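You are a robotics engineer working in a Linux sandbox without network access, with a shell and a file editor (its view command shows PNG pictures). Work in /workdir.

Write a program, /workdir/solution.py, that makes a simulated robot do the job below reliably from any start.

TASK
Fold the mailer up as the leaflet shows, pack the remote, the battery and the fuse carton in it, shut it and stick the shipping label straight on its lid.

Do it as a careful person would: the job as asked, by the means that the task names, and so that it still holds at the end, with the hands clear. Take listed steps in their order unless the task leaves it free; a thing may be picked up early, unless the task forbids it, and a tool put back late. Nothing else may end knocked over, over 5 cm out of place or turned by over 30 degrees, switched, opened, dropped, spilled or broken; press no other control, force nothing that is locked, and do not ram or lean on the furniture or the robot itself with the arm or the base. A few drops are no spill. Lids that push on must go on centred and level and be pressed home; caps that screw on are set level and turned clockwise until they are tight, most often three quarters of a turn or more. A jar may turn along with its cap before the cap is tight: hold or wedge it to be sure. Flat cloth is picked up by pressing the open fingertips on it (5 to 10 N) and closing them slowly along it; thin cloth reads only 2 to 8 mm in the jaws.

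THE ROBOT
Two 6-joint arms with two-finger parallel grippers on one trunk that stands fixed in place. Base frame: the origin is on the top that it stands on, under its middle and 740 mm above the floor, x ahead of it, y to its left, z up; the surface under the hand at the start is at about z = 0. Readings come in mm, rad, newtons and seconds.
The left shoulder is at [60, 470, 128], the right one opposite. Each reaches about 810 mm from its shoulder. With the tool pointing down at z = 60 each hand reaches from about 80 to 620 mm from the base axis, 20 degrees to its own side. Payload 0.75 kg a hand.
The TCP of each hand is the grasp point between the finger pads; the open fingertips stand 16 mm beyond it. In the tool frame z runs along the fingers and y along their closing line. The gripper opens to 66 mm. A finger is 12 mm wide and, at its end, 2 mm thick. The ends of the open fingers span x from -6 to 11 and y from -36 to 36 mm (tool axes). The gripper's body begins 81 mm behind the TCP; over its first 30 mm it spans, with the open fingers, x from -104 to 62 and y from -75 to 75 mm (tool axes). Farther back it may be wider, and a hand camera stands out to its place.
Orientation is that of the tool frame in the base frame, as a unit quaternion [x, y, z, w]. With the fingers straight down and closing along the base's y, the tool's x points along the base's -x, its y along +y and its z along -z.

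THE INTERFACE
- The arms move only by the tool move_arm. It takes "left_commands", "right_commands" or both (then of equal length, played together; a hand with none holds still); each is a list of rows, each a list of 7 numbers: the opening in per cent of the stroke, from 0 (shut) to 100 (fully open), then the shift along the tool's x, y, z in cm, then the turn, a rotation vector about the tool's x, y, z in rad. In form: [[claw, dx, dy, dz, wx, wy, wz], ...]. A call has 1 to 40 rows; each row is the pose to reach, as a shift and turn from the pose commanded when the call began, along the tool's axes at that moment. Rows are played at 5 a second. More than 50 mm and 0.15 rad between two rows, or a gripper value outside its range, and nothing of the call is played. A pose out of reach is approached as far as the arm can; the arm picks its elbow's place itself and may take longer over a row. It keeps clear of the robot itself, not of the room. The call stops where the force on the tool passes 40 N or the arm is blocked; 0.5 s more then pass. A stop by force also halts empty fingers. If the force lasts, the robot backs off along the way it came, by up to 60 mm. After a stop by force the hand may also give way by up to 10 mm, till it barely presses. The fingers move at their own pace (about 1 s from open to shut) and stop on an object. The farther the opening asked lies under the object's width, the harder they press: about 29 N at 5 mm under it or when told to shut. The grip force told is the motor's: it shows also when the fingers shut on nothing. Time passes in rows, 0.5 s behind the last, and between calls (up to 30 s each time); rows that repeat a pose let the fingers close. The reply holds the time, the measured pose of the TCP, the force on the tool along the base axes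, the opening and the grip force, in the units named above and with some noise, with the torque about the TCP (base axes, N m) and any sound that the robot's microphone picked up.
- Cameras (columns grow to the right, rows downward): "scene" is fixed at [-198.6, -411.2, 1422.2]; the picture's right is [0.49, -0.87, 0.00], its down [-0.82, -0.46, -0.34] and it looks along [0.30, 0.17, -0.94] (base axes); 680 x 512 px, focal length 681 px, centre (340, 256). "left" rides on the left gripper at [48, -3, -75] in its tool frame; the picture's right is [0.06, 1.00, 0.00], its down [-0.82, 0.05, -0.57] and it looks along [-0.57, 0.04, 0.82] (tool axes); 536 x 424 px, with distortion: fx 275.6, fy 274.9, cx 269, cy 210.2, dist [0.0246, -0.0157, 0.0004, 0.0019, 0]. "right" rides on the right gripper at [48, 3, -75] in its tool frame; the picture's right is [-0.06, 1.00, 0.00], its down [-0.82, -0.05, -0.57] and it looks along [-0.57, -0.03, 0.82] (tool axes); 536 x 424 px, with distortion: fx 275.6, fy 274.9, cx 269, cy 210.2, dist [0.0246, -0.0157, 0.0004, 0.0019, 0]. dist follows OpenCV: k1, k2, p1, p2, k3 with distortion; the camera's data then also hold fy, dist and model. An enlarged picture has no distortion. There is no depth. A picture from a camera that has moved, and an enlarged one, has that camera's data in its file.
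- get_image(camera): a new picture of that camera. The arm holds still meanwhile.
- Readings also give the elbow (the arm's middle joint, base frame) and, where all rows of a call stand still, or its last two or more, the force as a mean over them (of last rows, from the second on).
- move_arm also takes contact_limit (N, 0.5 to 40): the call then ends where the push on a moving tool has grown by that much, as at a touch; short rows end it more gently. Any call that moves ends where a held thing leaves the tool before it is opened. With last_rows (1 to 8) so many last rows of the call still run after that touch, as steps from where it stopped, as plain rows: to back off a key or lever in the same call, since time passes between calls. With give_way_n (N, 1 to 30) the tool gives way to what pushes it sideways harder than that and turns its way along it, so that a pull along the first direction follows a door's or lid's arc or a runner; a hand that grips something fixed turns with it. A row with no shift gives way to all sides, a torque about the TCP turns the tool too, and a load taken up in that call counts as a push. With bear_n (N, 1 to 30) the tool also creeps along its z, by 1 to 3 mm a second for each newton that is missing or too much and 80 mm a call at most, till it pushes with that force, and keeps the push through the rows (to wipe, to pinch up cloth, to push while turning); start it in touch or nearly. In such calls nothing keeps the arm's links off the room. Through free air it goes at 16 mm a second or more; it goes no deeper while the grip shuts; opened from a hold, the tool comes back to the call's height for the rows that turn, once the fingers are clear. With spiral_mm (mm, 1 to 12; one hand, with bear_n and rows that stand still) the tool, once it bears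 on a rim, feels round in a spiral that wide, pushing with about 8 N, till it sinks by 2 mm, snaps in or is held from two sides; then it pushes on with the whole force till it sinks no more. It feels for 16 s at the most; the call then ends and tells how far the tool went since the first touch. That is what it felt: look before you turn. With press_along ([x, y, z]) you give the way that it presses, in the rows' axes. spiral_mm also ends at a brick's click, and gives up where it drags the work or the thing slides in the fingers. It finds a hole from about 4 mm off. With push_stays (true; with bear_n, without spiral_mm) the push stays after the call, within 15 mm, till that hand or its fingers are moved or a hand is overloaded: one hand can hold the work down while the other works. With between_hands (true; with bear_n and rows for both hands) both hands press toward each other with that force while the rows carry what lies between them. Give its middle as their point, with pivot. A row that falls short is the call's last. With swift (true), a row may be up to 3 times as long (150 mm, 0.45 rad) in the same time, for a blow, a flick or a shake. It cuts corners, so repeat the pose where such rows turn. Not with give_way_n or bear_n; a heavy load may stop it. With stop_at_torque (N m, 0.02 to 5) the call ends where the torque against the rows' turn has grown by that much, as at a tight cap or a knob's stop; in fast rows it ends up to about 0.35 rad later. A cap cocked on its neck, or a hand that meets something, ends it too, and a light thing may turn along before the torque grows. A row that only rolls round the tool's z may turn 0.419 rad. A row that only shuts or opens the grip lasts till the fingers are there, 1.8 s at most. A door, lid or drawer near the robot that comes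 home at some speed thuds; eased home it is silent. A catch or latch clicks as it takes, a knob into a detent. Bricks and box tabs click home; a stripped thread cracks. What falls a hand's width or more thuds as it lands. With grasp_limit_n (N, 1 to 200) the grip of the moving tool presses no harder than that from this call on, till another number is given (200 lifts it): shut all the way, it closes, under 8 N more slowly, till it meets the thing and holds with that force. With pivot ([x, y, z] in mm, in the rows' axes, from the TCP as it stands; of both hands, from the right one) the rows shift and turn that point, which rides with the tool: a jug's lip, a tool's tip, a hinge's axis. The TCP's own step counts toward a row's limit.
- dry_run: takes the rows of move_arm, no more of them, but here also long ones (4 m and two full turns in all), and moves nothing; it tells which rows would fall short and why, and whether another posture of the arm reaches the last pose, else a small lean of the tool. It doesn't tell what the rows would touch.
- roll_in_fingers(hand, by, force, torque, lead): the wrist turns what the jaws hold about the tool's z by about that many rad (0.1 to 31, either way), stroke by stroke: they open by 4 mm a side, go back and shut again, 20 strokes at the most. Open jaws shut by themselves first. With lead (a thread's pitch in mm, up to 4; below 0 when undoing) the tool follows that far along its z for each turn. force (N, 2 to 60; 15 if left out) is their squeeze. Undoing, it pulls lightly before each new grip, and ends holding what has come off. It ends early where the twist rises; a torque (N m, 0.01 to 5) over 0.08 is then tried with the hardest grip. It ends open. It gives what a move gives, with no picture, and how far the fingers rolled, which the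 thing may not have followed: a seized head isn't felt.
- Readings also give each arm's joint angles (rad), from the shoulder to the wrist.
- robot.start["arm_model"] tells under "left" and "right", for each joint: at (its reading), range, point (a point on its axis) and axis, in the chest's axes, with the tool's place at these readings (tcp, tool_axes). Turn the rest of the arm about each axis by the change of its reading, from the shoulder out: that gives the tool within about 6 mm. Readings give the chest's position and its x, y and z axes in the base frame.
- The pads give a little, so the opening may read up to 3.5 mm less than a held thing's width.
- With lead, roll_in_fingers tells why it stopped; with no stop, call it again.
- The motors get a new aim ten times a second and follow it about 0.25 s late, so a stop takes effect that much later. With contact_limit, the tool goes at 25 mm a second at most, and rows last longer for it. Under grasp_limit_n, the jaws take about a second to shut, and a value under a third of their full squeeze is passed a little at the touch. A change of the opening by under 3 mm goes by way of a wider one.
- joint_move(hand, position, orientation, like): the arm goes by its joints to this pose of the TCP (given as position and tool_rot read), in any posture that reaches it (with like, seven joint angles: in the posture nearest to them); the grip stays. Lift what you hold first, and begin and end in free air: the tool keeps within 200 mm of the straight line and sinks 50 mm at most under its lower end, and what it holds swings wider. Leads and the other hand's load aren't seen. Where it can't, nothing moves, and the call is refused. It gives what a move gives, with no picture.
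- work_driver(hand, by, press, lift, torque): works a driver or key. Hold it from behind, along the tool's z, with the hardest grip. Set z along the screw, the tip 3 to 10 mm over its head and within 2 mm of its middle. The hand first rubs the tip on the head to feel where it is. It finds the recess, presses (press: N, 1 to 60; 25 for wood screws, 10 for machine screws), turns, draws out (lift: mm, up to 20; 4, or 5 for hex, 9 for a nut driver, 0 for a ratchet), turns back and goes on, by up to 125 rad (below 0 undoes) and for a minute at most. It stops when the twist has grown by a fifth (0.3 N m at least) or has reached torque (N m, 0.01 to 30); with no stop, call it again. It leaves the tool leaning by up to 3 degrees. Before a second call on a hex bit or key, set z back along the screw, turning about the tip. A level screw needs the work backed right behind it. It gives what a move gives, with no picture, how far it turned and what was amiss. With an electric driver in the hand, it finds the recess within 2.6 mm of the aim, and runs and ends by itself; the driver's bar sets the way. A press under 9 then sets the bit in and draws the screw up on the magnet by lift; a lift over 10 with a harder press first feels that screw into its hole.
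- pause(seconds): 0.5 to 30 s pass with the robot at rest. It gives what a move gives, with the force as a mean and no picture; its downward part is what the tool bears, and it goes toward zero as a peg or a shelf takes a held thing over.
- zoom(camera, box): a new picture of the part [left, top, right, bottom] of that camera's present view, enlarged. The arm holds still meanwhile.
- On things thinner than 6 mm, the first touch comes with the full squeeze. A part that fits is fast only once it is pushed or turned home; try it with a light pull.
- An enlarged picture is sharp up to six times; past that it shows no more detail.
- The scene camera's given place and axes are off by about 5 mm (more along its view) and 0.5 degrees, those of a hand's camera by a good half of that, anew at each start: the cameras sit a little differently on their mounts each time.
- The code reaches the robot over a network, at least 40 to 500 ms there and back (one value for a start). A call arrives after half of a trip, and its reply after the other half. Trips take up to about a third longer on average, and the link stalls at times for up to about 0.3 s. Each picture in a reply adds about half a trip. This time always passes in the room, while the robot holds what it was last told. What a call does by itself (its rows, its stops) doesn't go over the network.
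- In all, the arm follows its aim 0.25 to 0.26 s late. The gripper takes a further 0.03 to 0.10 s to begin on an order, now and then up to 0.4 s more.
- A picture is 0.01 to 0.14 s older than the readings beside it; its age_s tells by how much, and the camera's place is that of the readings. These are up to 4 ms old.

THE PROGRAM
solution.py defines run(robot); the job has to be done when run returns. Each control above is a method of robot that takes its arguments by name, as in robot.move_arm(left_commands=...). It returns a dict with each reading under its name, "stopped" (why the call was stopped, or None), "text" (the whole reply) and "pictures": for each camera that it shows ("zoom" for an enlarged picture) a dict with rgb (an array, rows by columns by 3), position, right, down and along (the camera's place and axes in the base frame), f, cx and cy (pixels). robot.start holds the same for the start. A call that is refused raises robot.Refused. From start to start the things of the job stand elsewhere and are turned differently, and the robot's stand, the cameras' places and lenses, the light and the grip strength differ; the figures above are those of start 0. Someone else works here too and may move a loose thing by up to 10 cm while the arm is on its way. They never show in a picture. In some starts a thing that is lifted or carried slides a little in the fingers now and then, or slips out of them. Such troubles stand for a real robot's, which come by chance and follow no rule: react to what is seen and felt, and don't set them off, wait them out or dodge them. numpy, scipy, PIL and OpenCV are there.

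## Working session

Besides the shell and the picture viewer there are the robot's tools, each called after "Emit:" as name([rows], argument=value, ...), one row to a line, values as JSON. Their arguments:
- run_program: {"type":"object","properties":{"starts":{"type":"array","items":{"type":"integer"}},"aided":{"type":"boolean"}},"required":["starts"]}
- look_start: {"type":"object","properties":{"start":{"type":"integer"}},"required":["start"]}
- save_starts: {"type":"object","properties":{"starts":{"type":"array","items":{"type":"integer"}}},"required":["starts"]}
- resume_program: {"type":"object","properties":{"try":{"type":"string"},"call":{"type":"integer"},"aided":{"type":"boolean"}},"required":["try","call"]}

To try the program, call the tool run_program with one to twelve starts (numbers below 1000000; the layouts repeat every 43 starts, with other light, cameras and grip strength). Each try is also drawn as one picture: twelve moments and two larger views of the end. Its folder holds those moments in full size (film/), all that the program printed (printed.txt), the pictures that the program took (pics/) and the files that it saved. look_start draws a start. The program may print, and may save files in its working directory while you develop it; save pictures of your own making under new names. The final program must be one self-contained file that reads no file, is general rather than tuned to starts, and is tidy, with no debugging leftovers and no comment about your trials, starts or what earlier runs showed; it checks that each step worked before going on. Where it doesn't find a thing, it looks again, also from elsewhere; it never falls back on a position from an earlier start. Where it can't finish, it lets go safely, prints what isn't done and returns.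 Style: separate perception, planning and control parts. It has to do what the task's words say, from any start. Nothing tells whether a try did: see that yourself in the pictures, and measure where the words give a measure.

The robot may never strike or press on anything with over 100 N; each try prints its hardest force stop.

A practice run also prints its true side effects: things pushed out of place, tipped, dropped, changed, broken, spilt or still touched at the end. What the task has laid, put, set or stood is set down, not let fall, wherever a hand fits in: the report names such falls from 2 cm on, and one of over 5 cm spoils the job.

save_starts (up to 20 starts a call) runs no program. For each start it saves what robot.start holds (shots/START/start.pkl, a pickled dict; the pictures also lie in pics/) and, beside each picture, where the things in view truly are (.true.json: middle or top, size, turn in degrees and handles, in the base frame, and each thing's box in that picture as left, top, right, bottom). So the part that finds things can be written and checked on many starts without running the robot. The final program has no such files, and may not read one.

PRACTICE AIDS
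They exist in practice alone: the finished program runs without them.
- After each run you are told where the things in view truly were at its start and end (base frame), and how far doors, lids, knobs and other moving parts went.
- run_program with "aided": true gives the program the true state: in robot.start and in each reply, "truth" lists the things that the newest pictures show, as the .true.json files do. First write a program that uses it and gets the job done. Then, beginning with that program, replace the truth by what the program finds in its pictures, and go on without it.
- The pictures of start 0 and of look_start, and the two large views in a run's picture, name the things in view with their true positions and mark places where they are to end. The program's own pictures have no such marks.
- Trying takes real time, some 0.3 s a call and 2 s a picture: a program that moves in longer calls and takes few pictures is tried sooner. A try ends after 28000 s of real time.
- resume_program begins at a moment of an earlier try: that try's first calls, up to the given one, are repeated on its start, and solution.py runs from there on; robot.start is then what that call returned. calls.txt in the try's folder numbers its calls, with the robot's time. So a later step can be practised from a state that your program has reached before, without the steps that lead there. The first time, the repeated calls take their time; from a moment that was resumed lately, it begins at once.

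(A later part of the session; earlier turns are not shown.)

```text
truly, at the start (base frame, mm): mailer middle [204.0, -16.0, 2.0], turned -108.0 degrees; remote middle [372.0, 279.0, 8.0], turned -98.0 degrees; mailer inside top [208.0, -17.0, 3.0], turned -108.0 degrees; battery middle [459.0, 131.0, 8.0], turned 173.0 degrees; fuse carton middle [169.0, 278.0, 8.0], turned 27.0 degrees; shipping label middle [226.0, -418.0, 75.0], turned -113.0 degrees; mailer lid middle [382.0, -74.0, 2.0], turned to -0.0 degrees (shut 90.0, open 0.0); mailer back wall middle [294.0, -45.0, 2.0], turned to -0.0 degrees (shut 90.0, open 0.0); mailer right lid wing middle [347.0, -182.0, 2.0], turned to 0.0 degrees (shut 90.0, open 0.0); mailer right back ear middle [255.0, -160.0, 2.0], turned to 0.0 degrees (shut 90.0, open 0.0); mailer tuck flap middle [467.0, -101.0, 2.0], turned to -0.0 degrees (shut 90.0, open 0.0); mailer left lid wing middle [417.0, 34.0, 2.0], turned to 0.0 degrees (shut 90.0, open 0.0); mailer left back ear middle [330.0, 71.0, 2.0], turned to 0.0 degrees (shut 90.0, open 0.0); mailer right outer wall middle [163.0, -143.0, 2.0], turned to -0.0 degrees (shut 90.0, open 0.0); mailer right wall top middle [150.0, -180.0, 2.0], turned to 0.0 degrees (shut 90.0, open 0.0); mailer left inner wall middle [269.0, 185.0, 2.0], turned to 0.0 degrees (shut 90.0, open 0.0)
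truly, at the end (base frame, mm): mailer middle [288.0, 32.0, 2.0], turned -89.0 degrees; remote middle [294.0, 85.0, 11.0], turned 89.0 degrees; mailer inside top [292.0, 32.0, 3.0], turned -89.0 degrees; battery middle [291.0, -23.0, 11.0], turned -88.0 degrees; fuse carton middle [288.0, 28.0, 11.0], turned -90.0 degrees; shipping label middle [299.0, 16.0, 72.0], turned 90.0 degrees; mailer right wall top middle [289.0, -63.0, 72.0], turned to 94.6 degrees (shut 90.0, open 0.0); mailer left wall top middle [287.0, 127.0, 72.0], turned to 94.1 degrees (shut 90.0, open 0.0); mailer right lid wing middle [298.0, -55.0, 43.0], turned to 89.2 degrees (shut 90.0, open 0.0); mailer right outer wall middle [289.0, -66.0, 37.0], turned to 89.6 degrees (shut 90.0, open 0.0); mailer left outer wall middle [287.0, 131.0, 37.0], turned to 89.6 degrees (shut 90.0, open 0.0); mailer right back ear middle [325.0, -63.0, 38.0], turned to 89.5 degrees (shut 90.0, open 0.0); mailer left back ear middle [323.0, 128.0, 38.0], turned to 89.5 degrees (shut 90.0, open 0.0); mailer left lid wing middle [296.0, 116.0, 44.0], turned to 95.8 degrees (shut 90.0, open 0.0); mailer right inner wall middle [289.0, -59.0, 37.0], turned to 84.8 degrees (shut 90.0, open 0.0); mailer left inner wall middle [287.0, 123.0, 37.0], turned to 85.3 degrees (shut 90.0, open 0.0)
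truly, parts that move: mailer lid turns from 90 (shut) to 0 (open) degrees: -0 at the start, -19.2 to 97.2 on the way, 97.2 at the end; mailer back wall turns from 90 (shut) to 0 (open) degrees: -0 at the start, -0 to 91.1 on the way, 85.1 at the end; mailer right lid wing turns from 90 (shut) to 0 (open) degrees: 0 at the start, 0 to 160.6 on the way, 89.2 at the end; mailer right back ear turns from 90 (shut) to 0 (open) degrees: 0 at the start, -11 to 142.6 on the way, 89.5 at the end; mailer tuck flap turns from 90 (shut) to 0 (open) degrees: -0 at the start, -32.1 to 107.7 on the way, 81.8 at the end; mailer left lid wing turns from 90 (shut) to 0 (open) degrees: 0 at the start, 0 to 172 on the way, 95.8 at the end; mailer left back ear turns from 90 (shut) to 0 (open) degrees: 0 at the start, -1 to 141.4 on the way, 89.5 at the end; mailer right outer wall turns from 90 (shut) to 0 (open) degrees: -0 at the start, -0.3 to 90.4 on the way, 89.6 at the end

start 434: the program ran to its end; ended at 954 s after 419 calls; force stops 1, the hardest at 40 N; side effects: none; picture: runs/057_start434/film.png
truly, at the start (base frame, mm): mailer middle [183.0, 84.0, 2.0], turned -116.0 degrees; remote middle [455.0, 262.0, 8.0], turned -47.0 degrees; mailer inside top [187.0, 82.0, 3.0], turned -116.0 degrees; battery middle [329.0, 361.0, 8.0], turned -73.0 degrees; fuse carton middle [160.0, 328.0, 8.0], turned 164.0 degrees; shipping label middle [290.0, -330.0, 75.0], turned -82.0 degrees; mailer back wall middle [268.0, 43.0, 2.0], turned to -0.0 degrees (shut 90.0, open 0.0); mailer lid middle [352.0, 2.0, 2.0], turned to -0.0 degrees (shut 90.0, open 0.0); mailer right lid wing middle [302.0, -100.0, 2.0], turned to 0.0 degrees (shut 90.0, open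 0.0); mailer right back ear middle [214.0, -66.0, 2.0], turned to 0.0 degrees (shut 90.0, open 0.0); mailer tuck flap middle [432.0, -37.0, 2.0], turned to -0.0 degrees (shut 90.0, open 0.0); mailer left lid wing middle [401.0, 104.0, 2.0], turned to 0.0 degrees (shut 90.0, open 0.0); mailer left back ear middle [320.0, 152.0, 2.0], turned to 0.0 degrees (shut 90.0, open 0.0); mailer right outer wall middle [124.0, -37.0, 2.0], turned to -0.0 degrees (shut 90.0, open 0.0); mailer right wall top middle [107.0, -71.0, 2.0], turned to 0.0 degrees (shut 90.0, open 0.0); mailer left outer wall middle [242.0, 205.0, 2.0], turned to -0.0 degrees (shut 90.0, open 0.0)
truly, at the end (base frame, mm): mailer middle [327.0, 30.0, 2.0], turned -83.0 degrees; remote middle [327.0, 83.0, 11.0], turned 96.0 degrees; mailer inside top [331.0, 30.0, 3.0], turned -83.0 degrees; battery middle [333.0, -24.0, 11.0], turned 98.0 degrees; fuse carton middle [328.0, 27.0, 11.0], turned 97.0 degrees; shipping label middle [338.0, 13.0, 72.0], turned -83.0 degrees; mailer left wall top middle [315.0, 124.0, 72.0], turned to 94.4 degrees (shut 90.0, open 0.0); mailer right wall top middle [338.0, -65.0, 72.0], turned to 94.6 degrees (shut 90.0, open 0.0); label feeder middle [333.0, -324.0, 38.0], turned -82.0 degrees; mailer left outer wall middle [315.0, 128.0, 37.0], turned to 89.6 degrees (shut 90.0, open 0.0); mailer right outer wall middle [339.0, -68.0, 37.0], turned to 89.6 degrees (shut 90.0, open 0.0); mailer left lid wing middle [325.0, 115.0, 44.0], turned to 94.8 degrees (shut 90.0, open 0.0); mailer left back ear middle [350.0, 129.0, 38.0], turned to 89.5 degrees (shut 90.0, open 0.0); mailer right lid wing middle [346.0, -56.0, 43.0], turned to 89.2 degrees (shut 90.0, open 0.0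); mailer right back ear middle [373.0, -60.0, 38.0], turned to 89.5 degrees (shut 90.0, open 0.0); mailer left inner wall middle [316.0, 121.0, 37.0], turned to 85.0 degrees (shut 90.0, open 0.0)
truly, parts that move: mailer back wall turns from 90 (shut) to 0 (open) degrees: -0 at the start, -0 to 91.1 on the way, 85.2 at the end; mailer lid turns from 90 (shut) to 0 (open) degrees: -0 at the start, -19.6 to 97.1 on the way, 97.1 at the end; mailer right lid wing turns from 90 (shut) to 0 (open) degrees: 0 at the start, 0 to 160.3 on the way, 89.2 at the end; mailer right back ear turns from 90 (shut) to 0 (open) degrees: 0 at the start, -11.3 to 136.9 on the way, 89.5 at the end; mailer tuck flap turns from 90 (shut) to 0 (open) degrees: -0 at the start, -31 to 106.9 on the way, 81.9 at the end; mailer left lid wing turns from 90 (shut) to 0 (open) degrees: 0 at the start, 0 to 171.6 on the way, 94.8 at the end; mailer left back ear turns from 90 (shut) to 0 (open) degrees: 0 at the start, -1 to 140.3 on the way, 89.5 at the end; mailer right outer wall turns from 90 (shut) to 0 (open) degrees: -0 at the start, -1.1 to 90.4 on the way, 89.6 at the end

start 438: the program ran to its end; ended at 984 s after 384 calls; force stops 0; side effects: none; picture: runs/057_start438/film.png
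truly, at the start (base frame, mm): mailer middle [218.0, 16.0, 2.0], turned -113.0 degrees; remote middle [427.0, 257.0, 8.0], turned 73.0 degrees; mailer inside top [222.0, 14.0, 3.0], turned -113.0 degrees; battery middle [175.0, 257.0, 8.0], turned -135.0 degrees; fuse carton middle [360.0, 409.0, 8.0], turned 161.0 degrees; shipping label middle [284.0, -417.0, 75.0], turned -102.0 degrees; mailer lid middle [391.0, -58.0, 2.0], turned to -0.0 degrees (shut 90.0, open 0.0); mailer back wall middle [305.0, -22.0, 2.0], turned to -0.0 degrees (shut 90.0, open 0.0); mailer left inner wall middle [301.0, 210.0, 2.0], turned to 0.0 degrees (shut 90.0, open 0.0); mailer left lid wing middle [435.0, 46.0, 2.0], turned to 0.0 degrees (shut 90.0, open 0.0); mailer left back ear middle [352.0, 91.0, 2.0], turned to 0.0 degrees (shut 90.0, open 0.0); mailer right lid wing middle [346.0, -162.0, 2.0], turned to 0.0 degrees (shut 90.0, open 0.0); mailer left wall top middle [286.0, 175.0, 2.0], turned to 0.0 degrees (shut 90.0, open 0.0); mailer tuck flap middle [473.0, -93.0, 2.0], turned to -0.0 degrees (shut 90.0, open 0.0); mailer right back ear middle [256.0, -133.0, 2.0], turned to 0.0 degrees (shut 90.0, open 0.0); mailer left outer wall middle [271.0, 139.0, 2.0], turned to -0.0 degrees (shut 90.0, open 0.0)
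truly, at the end (base frame, mm): mailer middle [274.0, 36.0, 2.0], turned -97.0 degrees; mailer inside top [278.0, 36.0, 3.0], turned -97.0 degrees; battery middle [270.0, -22.0, 11.0], turned 84.0 degrees; fuse carton middle [274.0, 28.0, 11.0], turned -97.0 degrees; shipping label middle [278.0, 18.0, 72.0], turned 83.0 degrees; mailer left wall top middle [285.0, 131.0, 73.0], turned to 88.6 degrees (shut 90.0, open 0.0); mailer right wall top middle [263.0, -58.0, 72.0], turned to 91.4 degrees (shut 90.0, open 0.0); mailer left outer wall middle [286.0, 134.0, 37.0], turned to 89.6 degrees (shut 90.0, open 0.0); mailer left back ear middle [321.0, 127.0, 38.0], turned to 89.5 degrees (shut 90.0, open 0.0); mailer left lid wing middle [294.0, 120.0, 44.0], turned to 94.4 degrees (shut 90.0, open 0.0); mailer left inner wall middle [285.0, 127.0, 38.0], turned to 90.8 degrees (shut 90.0, open 0.0); mailer right outer wall middle [263.0, -62.0, 37.0], turned to 89.6 degrees (shut 90.0, open 0.0); mailer right lid wing middle [274.0, -52.0, 43.0], turned to 89.2 degrees (shut 90.0, open 0.0); mailer right back ear middle [299.0, -62.0, 38.0], turned to 89.5 degrees (shut 90.0, open 0.0); mailer left front ear middle [252.0, 135.0, 37.0], turned to 89.5 degrees (shut 90.0, open 0.0); mailer right inner wall middle [264.0, -55.0, 37.0], turned to 88.1 degrees (shut 90.0, open 0.0)
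truly, parts that move: mailer lid turns from 90 (shut) to 0 (open) degrees: -0 at the start, -22.5 to 98 on the way, 97.9 at the end; mailer back wall turns from 90 (shut) to 0 (open) degrees: -0 at the start, -0 to 91.1 on the way, 84.4 at the end; mailer left inner wall turns from 90 (shut) to 0 (open) degrees: 0 at the start, -0.1 to 99.2 on the way, 90.8 at the end; mailer left lid wing turns from 90 (shut) to 0 (open) degrees: 0 at the start, 0 to 170.1 on the way, 94.4 at the end; mailer left back ear turns from 90 (shut) to 0 (open) degrees: 0 at the start, -0.9 to 140.3 on the way, 89.5 at the end; mailer right lid wing turns from 90 (shut) to 0 (open) degrees: 0 at the start, 0 to 160.3 on the way, 89.2 at the end; mailer left wall top turns from 90 (shut) to 0 (open) degrees: 0 at the start, -0.1 to 98.1 on the way, 88.6 at the end; mailer tuck flap turns from 90 (shut) to 0 (open) degrees: -0 at the start, -2 to 106.8 on the way, 81 at the end
```

```bash
cd /workdir; ls; ls runs 2>/dev/null | tail -30
```

```text
__pycache__
exp
final056.py
mk.sh
old
pics
runs
shots
solution.py
src
start0
state
tools
055_start407
055_start408
055_start411
055_start412
055_start426
055_start427
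056_start430
056_start435
056_start437
056_start457
056_start458
056_start460
056_start461
056_start464
056_start465
056_start466
056_start468
056_start472
057_start431
057_start433
057_start434
057_start438
057_start442
057_start446
057_start447
057_start449
057_start452
057_start456
057_start462
057_start463
```

```bash
cd /workdir; cat src/33_steps.py
```

```text
# ---- The folds. Card springs back by nearly half, so each crease is taken far past its final angle and held there.
OUTER, RIM, INNER, WING = ('outer', 1), ('rim', 1), ('inner', 1), ('wing', 1)
LATCHED = {OUTER: 90, RIM: 87, INNER: 93, ('front ear', 1): 90, ('back ear', 1): 90}
# The least angles at which a fold counts as made.
WALL_UP, WALL_STILL_UP, EAR_IN, SIDE_UP, WING_IN, TUCK_BENT, TUCK_IN = 68, 56, 70, 78, 82, 48, 76
# Slopes of the lid, from lying flat behind the box.
LID_BACK, LID_DOWN, LID_LEVEL, LID_SHUT = 80, 146, 170, 177
BACKWARD = (0, -1)


def touch(panel, point, angles, force=(0, 0, 0), **hand):
    """The way to a point of a panel, with a push; both are given as for the panel lying flat."""
    frame = panel_frame(panel, angles)
    return way(frame(point), push=frame.R @ force, **hand)


def wall_grip(angle, u):
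    return touch('front', (u, -109, CARD / 2), {'front': angle}, lean=(8, 0))


def raise_front(plan, angles):
    """Pins the floor, pries the front wall's edge off the table by friction, then gets under it and folds it over."""
    pin, edge = way((-45, 43, 2.5), (30, 32), -90), vec(45, -129.5, 0)
    pry = dict(lean=(0, -10), opening=STROKE, finger=BACKWARD)

    def under(angle, force=0, opening=STROKE, out=56):
        return touch('front', (45, -59 - out, 0), {'front': angle}, UP * force,
                     lean=(0, -22), opening=opening, finger=BACKWARD)

    plan.go([way((45, -138, 100), **pry)], [way((110, 20, 110), (20, 22), -90), pin.but(45)], speed=FAST)
    plan.hold(pin, 27)
    if angles['front'] < 14:
        plan.go([way(edge + (0, -6, z), **pry) for z in (20, 10)], learn=0.4)
        plan.go([way(edge + (0, v, 0), push=(0, force, -5), **pry) for v, force in ((-6, 0), (0, 0), (1, 18))],
                brace=0.4, speed=30)
        plan.go([touch('front', edge + (0, 1, 0.2), {'front': a}, (0, 18, 4.5 * min(1, a / 12)), **pry)
                 for a in (1.4, 5, *np.linspace(10, 55, 6))], brace=0.4, speed=50)
        plan.go([touch('front', edge - (0, 14, 0), {'front': 55}, **pry)], brace=0.4, speed=80)
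    start, plan.pin = max(angles['front'] - 18, 6), pin.but(push=-22 * UP)
    plan.go([under(start - 2.5, out=79).but(up) for up in (50, 0)], brace=0.5)
    rising = [under(a, min(5.5, a / 10), np.interp(a, (60, 100), (66, 36)))
              for a in np.linspace(25, 140, 7) if a > start]
    plan.go([under(start), *rising, under(149, 6.5, 34)], brace=0.5, speed=80, wait=6)
    plan.go([under(a, 0, 40) for a in (128, 110, 93, 75)], brace=0.5)
    plan.expect({'front': 84})
    plan.done.add(('raised', 'front'))
    plan.leave([plan.worker.but(50)], [pin, pin.but(95), way((130, 20, 150), (20, 22), -90)])


def raise_back(plan, angles):
    """Breaks the back crease by lifting the floor at the front wall, then folds wall and lid over by a wing."""
    pin, side_pin = way((60, 100, 2.5), (30, 5), -90), way((222, 10, 2.5), (22, 0), 0, STROKE)
    hook = dict(lean=(22, 18), camera=-20, opening=STROKE, finger=(0.34, 0.94))

    def grip(lift, opening, out=48):
        hinge = Frame((0, 59, CARD / 2), rot_x(-lift * DEG))
        point = hinge(panel_frame('front', angles)((45, -59 - out, CARD / 2)) - hinge.p)
        return way(point, (8, angles['front'] - 90 + lift), 0, opening, push=UP * min(lift / 6, 2.3))

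    def under(angle, force=0):
        return touch(WING, (100, 215, 0), {'back': angle}, UP * force, **hook)

    if angles['back'] < 12:
        plan.go([grip(0, 40, 110), grip(0, 40)], [pin.but(110), pin.but(25)], speed=FAST)
        plan.hold(pin, 20)
        plan.go([grip(0, 0)])
        plan.go([grip(a, 0) for a in (10, 20, 32, 45)], speed=80, wait=1.5)
        plan.go([grip(30, 0), grip(20, 0).but()])
        plan.go(helper=[pin, pin.but(4), pin.but(40), side_pin.but(70)])
        plan.go([grip(10, 0).but(), grip(0, 0)], speed=60)
        plan.hold(side_pin, 25)
        plan.go([grip(0, 40)])
        plan.go([grip(0, 40, 100)])
    else:
        plan.go(helper=[side_pin.but(100)], speed=FAST)
        plan.hold(side_pin, 25)
        plan.go([way((200, 200, 130), **hook)])
    start = max(angles['back'] - 12, 8)
    plan.go([way((125, 215, 115), **hook), way((110, 246, 95), **hook), way((110, 246, 15), **hook)])
    plan.go([under(start)] + [under(a, min(2, a / 25)) for a in np.linspace(start + 17, 151, 10)],
            brace=0.5, speed=120, wait=6)
    plan.go([under(a) for a in (135, 115, 95, 75)], brace=0.5)
    plan.expect({'back': 82})
    plan.done.add(('raised', 'back'))
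    plan.leave([way((195, 105, 190), **hook)], [side_pin, side_pin.but(30)])


def fold_ears(plan, angles):
    """Pins the floor, with the hand keeping the lid back, and pushes this side's ears in with shut fingers."""
    pin, aside = way((40, 25, 2.5), (10, 10), 90), way((190, -20, 130), (22, -5), 60)
    over, low = way((45, -15, 100), (10, -5), 90), way((40, -8, 25), (10, 0), 90)
    between = way((185, -10, 110), (30, 0), 10)
    plan.go([between] * 3, [aside, over, low], speed=FAST)
    plan.hold(pin, 25)
    for wall, end, postures in (('back', 1, ((40, 30, 28), (0, -7, -8), (20, 37, 40))),
                                ('front', -1, ((0, 19, 27), (-25, -16, -2), (0, 50, 42)))):
        ear = wall + ' ear', 1

        def behind(angle, out=None, height=20 + 4 * end, force=0):
            point = (95 + (out or np.interp(angle, (0, 60), (50, 43))), end * (59 + height), -4)
            *lean, camera = (np.interp(angle, (0, 50, 90), some) for some in postures)
            slope = 64 if wall == 'back' else np.interp(angle, (0, 20, 90, 120), (angles[wall], 82, 80, 68))
            return touch(ear, point, {ear: angle, wall: slope}, UP * force, lean=lean, camera=camera)

        if angles[ear] < EAR_IN:
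            start = min(angles[ear], 40) - 28
            plan.go([behind(start + 50, 80, 88), behind(start, 72, 88), behind(start, 58, 70), behind(start, 54)],
                    learn=0.3)
            plan.go([behind(a, force=2.3 * (a > 10)) for a in np.linspace(start + 28, 142, 9)],
                    brace=0.5, speed=70, wait=3)
            plan.go([behind(a) for a in (125, 106, 86, 65)] + [behind(50, 65, 40), behind(40, 75, 88)],
                    brace=0.5, speed=100)
            plan.expect({ear: 85, wall: min(angles[wall], 70)})
    plan.done.add(('ears', plan.hand))
    plan.leave([between] * 4, [pin, low, over, aside])


def under_side(outer, curl, u, force=0, v=0):
    return touch(INNER, (u, v, 0), {OUTER: outer, RIM: curl / 2, INNER: curl / 2}, UP * force,
                 lean=(22, -8 * min(1, outer / 45)), camera=90, opening=STROKE, finger=(1, 0))


def break_side(plan, angles):
    """The helper lifts the mailer by its front wall, so that the worker gets under the side and bends it up."""
    def grip(up, opening, force=0):
        return wall_grip(88, 26).but(up, opening, -UP * force)

    found = wall_grip(angles['front'], 26)
    plan.go([way((256, -25, z), (20, 0), 90, STROKE, (1, 0)) for z in (130, 70, 8)],
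            [BESIDE, found.but(50, 40), found.but(0, 40)], speed=FAST)
    for helper, speed in ((grip(0, 25), 160), (grip(0, 0), 160), (grip(30, 0), 60)):
        plan.go(helper=[helper], speed=speed)
    plan.go([under_side(4, 0, 238, v=-25)], speed=60)
    stages = (15, 234, 1), (30, 230, 1.5), (45, 228, 1.5), (60, 228, 1.5)
    plan.go([under_side(a, 5, u, force, -25) for a, u, force in stages],
            [grip(15, 0), grip(0, 0, 6), grip(0, 0, 7)], speed=70, wait=0.5)
    plan.go([under_side(40, 0, 228), under_side(16, 0, 234), under_side(14, 0, 262)], [grip(0, 0)])
    plan.go(helper=[grip(0, 30)])
    plan.expect({OUTER: 24, 'front': 84})
    plan.leave([plan.worker.but(60)], [grip(50, 30), BESIDE])


def pull_upright(plan, role, wall, start):
    """One hand pinches a wall's ear and draws it down, so that the wall stands square. Gives the ways to let go."""
    ear, end = (wall + ' ear', 1), 1 if wall == 'back' else -1

    def grip(angle, opening, turned=87):
        return touch(ear, (138, end * 89, CARD / 2), {wall: angle, ear: turned},
                     lean=(1, -15 + end * (83 - angle)), camera=90 + end * (90 - turned), opening=opening)

    plan.go(**{role: [grip(max(start, 80), 34, 82).but(62), grip(start, 34, 82)]})
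    plan.go(**{role: [grip(start, 0, 82)]})
    plan.go(**{role: [grip((start + 90) / 2, 0), grip(90.5, 0).but(push=-3 * UP)]}, speed=40)
    return [grip(90, 12), grip(90, 26), grip(88, 26), grip(85, 26).but(62)]


def astride(finger, u, z, lean, opening, inward=0, down=4):
    """A way with the fingers closing across a side wall, given by the outer tip (1), the inner (-1) or their middle."""
    return way((u, -2, z), (lean, -9), 88, opening, (finger, 0), (-inward, 0, -down))


OFF_SIDE = way((190, -20, 130), (15, -10), 80)


def raise_side(plan, angles):
    """Pins the floor, raises this side and bends its inner wall over the ears, to end astride the outer wall."""
    pin, outer, curl = way((50, -5, 2.5), (8, -5), 90), angles[OUTER], angles[RIM] + angles[INNER]
    if curl > 62:
        rise = [touch(OUTER, (163, -2, -7), {OUTER: a}, lean=np.interp(a, (40, 80), (34, 20)) * vec(1, 0), camera=88,
                      opening=STROKE, finger=(1, 0)) for a in np.linspace(outer - 5, 78, 4)]
        entry = [Way(rise[0].frame.shifted(by), STROKE) for by in ((45, 0, 95), (25, 0, 35), (0, 0, 0))]
    else:
        entry = [under_side(outer - 10, curl - 6, u) for u in (262, 234)]
        entry.insert(0, entry[0].but(max(130 - entry[0].frame.p[2], 0)))
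        rise = [under_side(a, curl + 5, u, 1.4) for a, u in ((30, 229), (45, 224), (60, 220), (75, 218)) if a > outer]
        over_ears = ((98, 119, 22, 40, 2, 0), (79, 114, 22, 34, 3, 1), (63, 104, 22, 34, 3, 3),
                     (55, 89, 22, 30, 2), (54, 80, 22, 30, 1))
        rise += [astride(1, *spot) for spot in over_ears[int(max(curl, 0) / 20):]]
        # The inner finger takes over from the outer one, near enough to the crease for that to reach round the wall.
        rise += [astride(1, 54, 80, 21, opening, 1) for opening in (20, 10, 2)] + [astride(-1, 51, 84, 10, 2, 1)]
        rise += [astride(-1, 51, 93, 6, opening, 1, 3) for opening in (2, 9, 18, 28, 38, 48, 58, 66)]
    plan.go([OFF_SIDE.but(opening=34)], [OFF_SIDE, pin.but(98)], speed=FAST)
    plan.hold(pin, 25)
    for wall in ('front', 'back'):
        if angles[wall] < 77 and curl <= 62:
            plan.go(pull_upright(plan, 'worker', wall, angles[wall]))
    plan.go(entry[:2], speed=FAST)
    plan.go(entry[2:] + rise, brace=0.5, speed=85)
    plan.go([astride(-1, 52, 80, 20, 66), astride(-1, 50, 78, 19, 56)], brace=0.5, speed=60, within=12)
    plan.go(helper=[pin, pin.but(6), way((70, -8, 90), (8, -8), 90)] + [OFF_SIDE] * int(angles['outer', -1] > SIDE_UP))


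def latch_side(plan):
    """Pinches the double wall and rocks it, bearing down, till the tabs click in; then presses the rim home."""
    plan.go([astride(0, 95, 27, 4, 0)])
    plan.go([astride(0, 95, 27, 4, 0, down=force) for force in (14, 24)])
    plan.go([astride(0, 95, 27, -12, 0, down=24)], turn=0.3, till_clicks=2)
    for z in (25, 23, 21):
        plan.go([astride(0, 95, z, lean, 0, down=24) for lean in (7, -12)], turn=0.4, till_clicks=2)
    plan.go([astride(0, 95, 25, -5, 18, down=0)])
    plan.go([astride(0, 95, z, 2, 30, down=0) for z in (25, 92)])
    rim = astride(0, 92.5, 74, 0, 3, down=0)
    plan.go([rim.but(14)] * 4, learn=0.3)
    plan.go([rim.but(1), rim.but(push=-UP * 15), rim.but(push=-UP * 27)], speed=40, wait=0.4)
    plan.go([rim.but(1), rim.but(30)])


def roll_side(plan, angles):
    """Rolls this side over the ears and latches it. The ears fit under the rim only while their walls stand square."""
    way_out = []
    if angles[OUTER] > SIDE_UP:
        plan.go([OFF_SIDE.but(opening=44)] + [astride(0, 88, z, 4, 44, down=0) for z in (100, 27)], learn=0.3)
    else:
        raise_side(plan, angles)
        if angles['outer', -1] <= SIDE_UP:
            steadier, weaker = ('front', 'back') if angles['front'] > angles['back'] - 3 else ('back', 'front')
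            plan.go(helper=pull_upright(plan, 'helper', steadier, np.clip(angles[steadier], 78, 85)))
            way_out = pull_upright(plan, 'helper', weaker, 78) + [OFF_SIDE]
        down = (50, 70, 18, 52), (52, 62, 13, 48), (54, 54, 8, 45), (57, 46, 4, 42), (59, 36, 2, 40)
        plan.go([astride(-1, *spot) for spot in down], speed=50)
    together = (65, 29, 2, 34), (73, 26, 2, 26), (81, 26, 3, 18), (88, 27, 4, 12)
    plan.go([astride(-1, *spot) for spot in together], speed=50)
    latch_side(plan)
    plan.expect({**LATCHED, 'front': 86, 'back': 85})
    plan.done.add(('latched', plan.hand))
    plan.leave(helper=way_out)


def hold_box(plan, worker, force=26):
    """The helper pins the box by the floor, or once packed by a rim, as the worker comes near. Gives its way back."""
    if 'packed' in plan.done:
        pin = way((93, -10, 73), (47, 9), -90, push=(-4, 0, 0))
        near = [way((200, -20, 140), (25, 8), -90), way((125, -10, 97), (47, 9), -90)]
    else:
        pin = way((5, -13, 2.5), (2, -8), 90)
        near = [way((190, -65, 130), (15, -8), 90), way((15, -65, 100), (2, -8), 90), pin.but(92)]
    plan.go(worker, near, speed=FAST)
    plan.hold(pin, force)
    return [pin.but(), pin.but(15), *near[::-1]]


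def fold_wing(plan, angles):
    """Pushes this side's wing in with one finger and pinches it against the lid."""
    def behind(angle, opening=STROKE, out=47, force=0):
        give = np.interp(angle, (60, 115), (1, 0)) * (force > 0)  # back wall and lid bend forward under the push
        bent = {'back': angles['back'] + (91 - angles['back']) * give, 'lid': angles['lid'] + 12 * give, WING: angle}
        return touch(WING, (87.2 + out, np.interp(angle, (60, 115), (184, 194)), 0), bent, UP * force,
                     lean=(55, 8), opening=opening, finger=BACKWARD)

    start, between = angles[WING], way((220, 10, 150), (25, 8), 0, STROKE)
    way_back = hold_box(plan, [between, behind(min(start + 30, 45), out=110)])
    plan.go([behind(start - 25, out=90), behind(start - 25, out=54)], learn=0.3)
    plan.go([behind(a, force=3.5 * (a > start)) for a in np.linspace(start, 115, 7)], brace=0.5, speed=70)
    plan.go([behind(a, 48 * np.sin(a * DEG) + 5 + (160 - a) * 0.3) for a in np.linspace(125, 160, 5)],
            speed=50, wait=1.5)
    plan.go([behind(140, 50), behind(120), behind(100), behind(80), behind(60, out=70), behind(40, out=110)],
            brace=0.5, speed=110)
    plan.expect({WING: 91})
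    plan.leave([between], way_back)


def lean_lid(plan, angles):
    """Bends the lid back, so that its wings leave the way into the box free."""
    def on_flap(slope, force=0, u=55):
        return touch('tuck', (u, 268, CARD + 1), {'back': 84, 'lid': slope - 84}, -UP * force, lean=(20, -14))

    start = angles['back'] + angles['lid']
    way_back = hold_box(plan, [on_flap(start + 10, u=u).but(up) for u, up in ((150, 25), (150, 25), (55, 8))])
    plan.go([on_flap(slope, 2) for slope in np.linspace(start, 40, 5)], brace=0.5, speed=100, wait=1)
    plan.go([on_flap(slope) for slope in (55, 70, 86)], brace=0.5)
    plan.expect({'back': 86, 'lid': -16})
    plan.leave([on_flap(86, u=150).but(25)], way_back)


def on_tuck(rise, tuck, out, lean, force=0, back=90, u=-45):
    """The way to the tuck flap's outer face, for the lid standing `rise` degrees above level."""
    angles = {'back': back, 'lid': 180 - back - rise, 'tuck': tuck}
    return touch('tuck', (u, 244.5 + out, -1), angles, UP * force, lean=lean)


def crease_lid(plan, angles):
    """Lays the lid down and bends the tuck flap over the front wall and then on by its edge."""
    def on_edge(rise, tuck, lean, ahead=0):
        edge = panel_frame('tuck', {'back': 90, 'lid': 90 - rise, 'tuck': tuck})((-45, 309.3, 0))
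        tip = edge - (0, 22 * np.tan((27 + lean) * DEG) + 1.5 + ahead, 22)
        return way(tip, (32, lean), push=vec(0, 3.5, -1) * (not ahead))

    start, bent = 180 - angles['back'] - angles['lid'], angles['tuck']
    behind = [on_tuck(start + 9, bent, 50, (38, 12), 0, angles['back'], u) for u in (140, 15)]
    way_back = hold_box(plan, [way((220, 80, 220), (25, 10)), *behind])
    plan.go([on_tuck(rise, bent, np.interp(rise, (0, 90), (42, 50)), (32 + rise / 15, rise / 4 - 10), 2,
                     u=min(rise * 0.66 - 45, 15))
             for rise in (110, 100, 90, 80, 70, 60, 48, 36, 24, 12, 2) if rise < start + 5], brace=1, speed=80)
    plan.go([on_tuck(rise, max(tuck, bent), 48, (32, -12), 6) for rise, tuck in ((2, 20), (3, 40), (5, 60))],
            brace=1, speed=50, wait=1.5)
    plan.go([on_tuck(rise, tuck, 48, (32, -5)) for rise, tuck in ((4, 35), (15, 25), (30, 22), (42, 20))],
            brace=1, speed=120)
    plan.go([on_edge(50, 20, 0, 25), on_edge(34, 28, 8, 20)], brace=1, speed=120)
    plan.go([on_edge(*stage) for stage in ((34, 34, 8), (38, 55, 5), (44, 75, 0), (50, 95, -5), (56, 114, -8))],
            brace=1, speed=45, wait=1.5)
    plan.go([on_edge(52, 90, -8, 1), on_edge(47, 66, -8, 1), on_edge(47, 60, -10, 20)], brace=1, speed=100)
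    plan.expect({'lid': 45, 'tuck': 61})
    plan.leave([way((130, -115, 160), (25, -8))], way_back)


def tuck_in(plan, angles):
    """Folds the tuck flap under and draws it down behind the front wall; briskly, as only friction steers the lid."""
    def at(v, z, lean, force=0, u=-58):  # close to the pin, or the box would turn
        return way((u, v, z), (30, lean), push=vec(0, 0.93, -0.37) * force)

    way_back = hold_box(plan, [at(-47, 184, -14, u=120), at(-47, 184, -14)], 30)
    stages = ((-59, 159, -15), (-72, 136, -16, 1), (-57, 121, -18, 3), (-43, 107, -20, 4), (-43, 106, -20, 4),
              (-45, 90, -22, 4.5), (-48, 74, -24, 4.5), (-51, 69, -24, 3))
    plan.go([at(*stage) for stage in stages], brace=0.7)
    plan.go([at(-61, 82, -22), way((-30, -95, 110), (20, -15))], brace=0.7)
    plan.expect({'lid': 76, 'tuck': 98})
    plan.leave([way((120, -95, 170), (15, -10))], way_back)


def press_lid(plan, angles):
    """Pushes the lid home."""
    def on_lid(rise, force=0):
        return touch('lid', (0, 229.5, -1), {'back': 86, 'lid': 94 - rise}, UP * force, lean=(15, 0))

    start = 180 - angles['back'] - angles['lid']
    way_back = hold_box(plan, [on_lid(start + 12).but(20), on_lid(start + 8)], 20)
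    plan.go([on_lid(rise) for rise in np.linspace(start, 3, 3)], speed=60)
    plan.go([on_lid(-1, 10)], wait=2)
    plan.expect({'lid': 181 - angles['back'], 'tuck': 84})
    plan.leave([on_lid(0), on_lid(0).but(50)], way_back)


def next_step(mailer):
    """The leaflet's first step still to do and the hands that may do it; None when it is time to pack or to label."""
    angles = mailer.angles
    open_sides = [hand for hand in HANDS if ('latched', hand) not in mailer.done]
    for wall, step in (('front', raise_front), ('back', raise_back)):
        ears_out = max(angles[wall + ' ear', s] for s in (1, -1)) < 30
        if len(open_sides) == 2 and ears_out and (angles[wall] < WALL_UP or ('raised', wall) not in mailer.done):
            return step, HANDS
    for hand in open_sides:
        least = EAR_IN - 12 * (('ears', hand) in mailer.done)
        lesser = min(angles[ear, SIDE[hand]] for ear in ('front ear', 'back ear'))
        if lesser < least and angles['outer', SIDE[hand]] < 14:
            return fold_ears, [hand]
    if open_sides:
        raised = [hand for hand in open_sides if angles['outer', SIDE[hand]] >= 14]
        return (roll_side, raised) if raised else (break_side, open_sides)
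    for hand in HANDS:
        if angles['wing', SIDE[hand]] < WING_IN and angles['lid'] < 30:
            return fold_wing, [hand]
    slope = angles['back'] + angles['lid']
    if 'packed' not in mailer.done:
        return (lean_lid, HANDS) if slope > LID_BACK else (None, ())
    # A lid that stays level hides its flap, and would spring up if that were not in.
    if slope < LID_DOWN or (slope < LID_LEVEL and angles['tuck'] < TUCK_IN):
        return (tuck_in if angles['tuck'] > TUCK_BENT else crease_lid), HANDS
    if slope < LID_SHUT:
        return press_lid, HANDS
    return (press_label, HANDS) if 'label laid' in mailer.done and 'label pressed' not in mailer.done else (None, ())


def next_plans(mailer):
    step, hands = next_step(mailer)
    plans = [Plan(hand, mailer.done) for hand in hands]
    for plan in plans:
        step(plan, as_seen_by(plan.hand, mailer.angles))
    return plans
```

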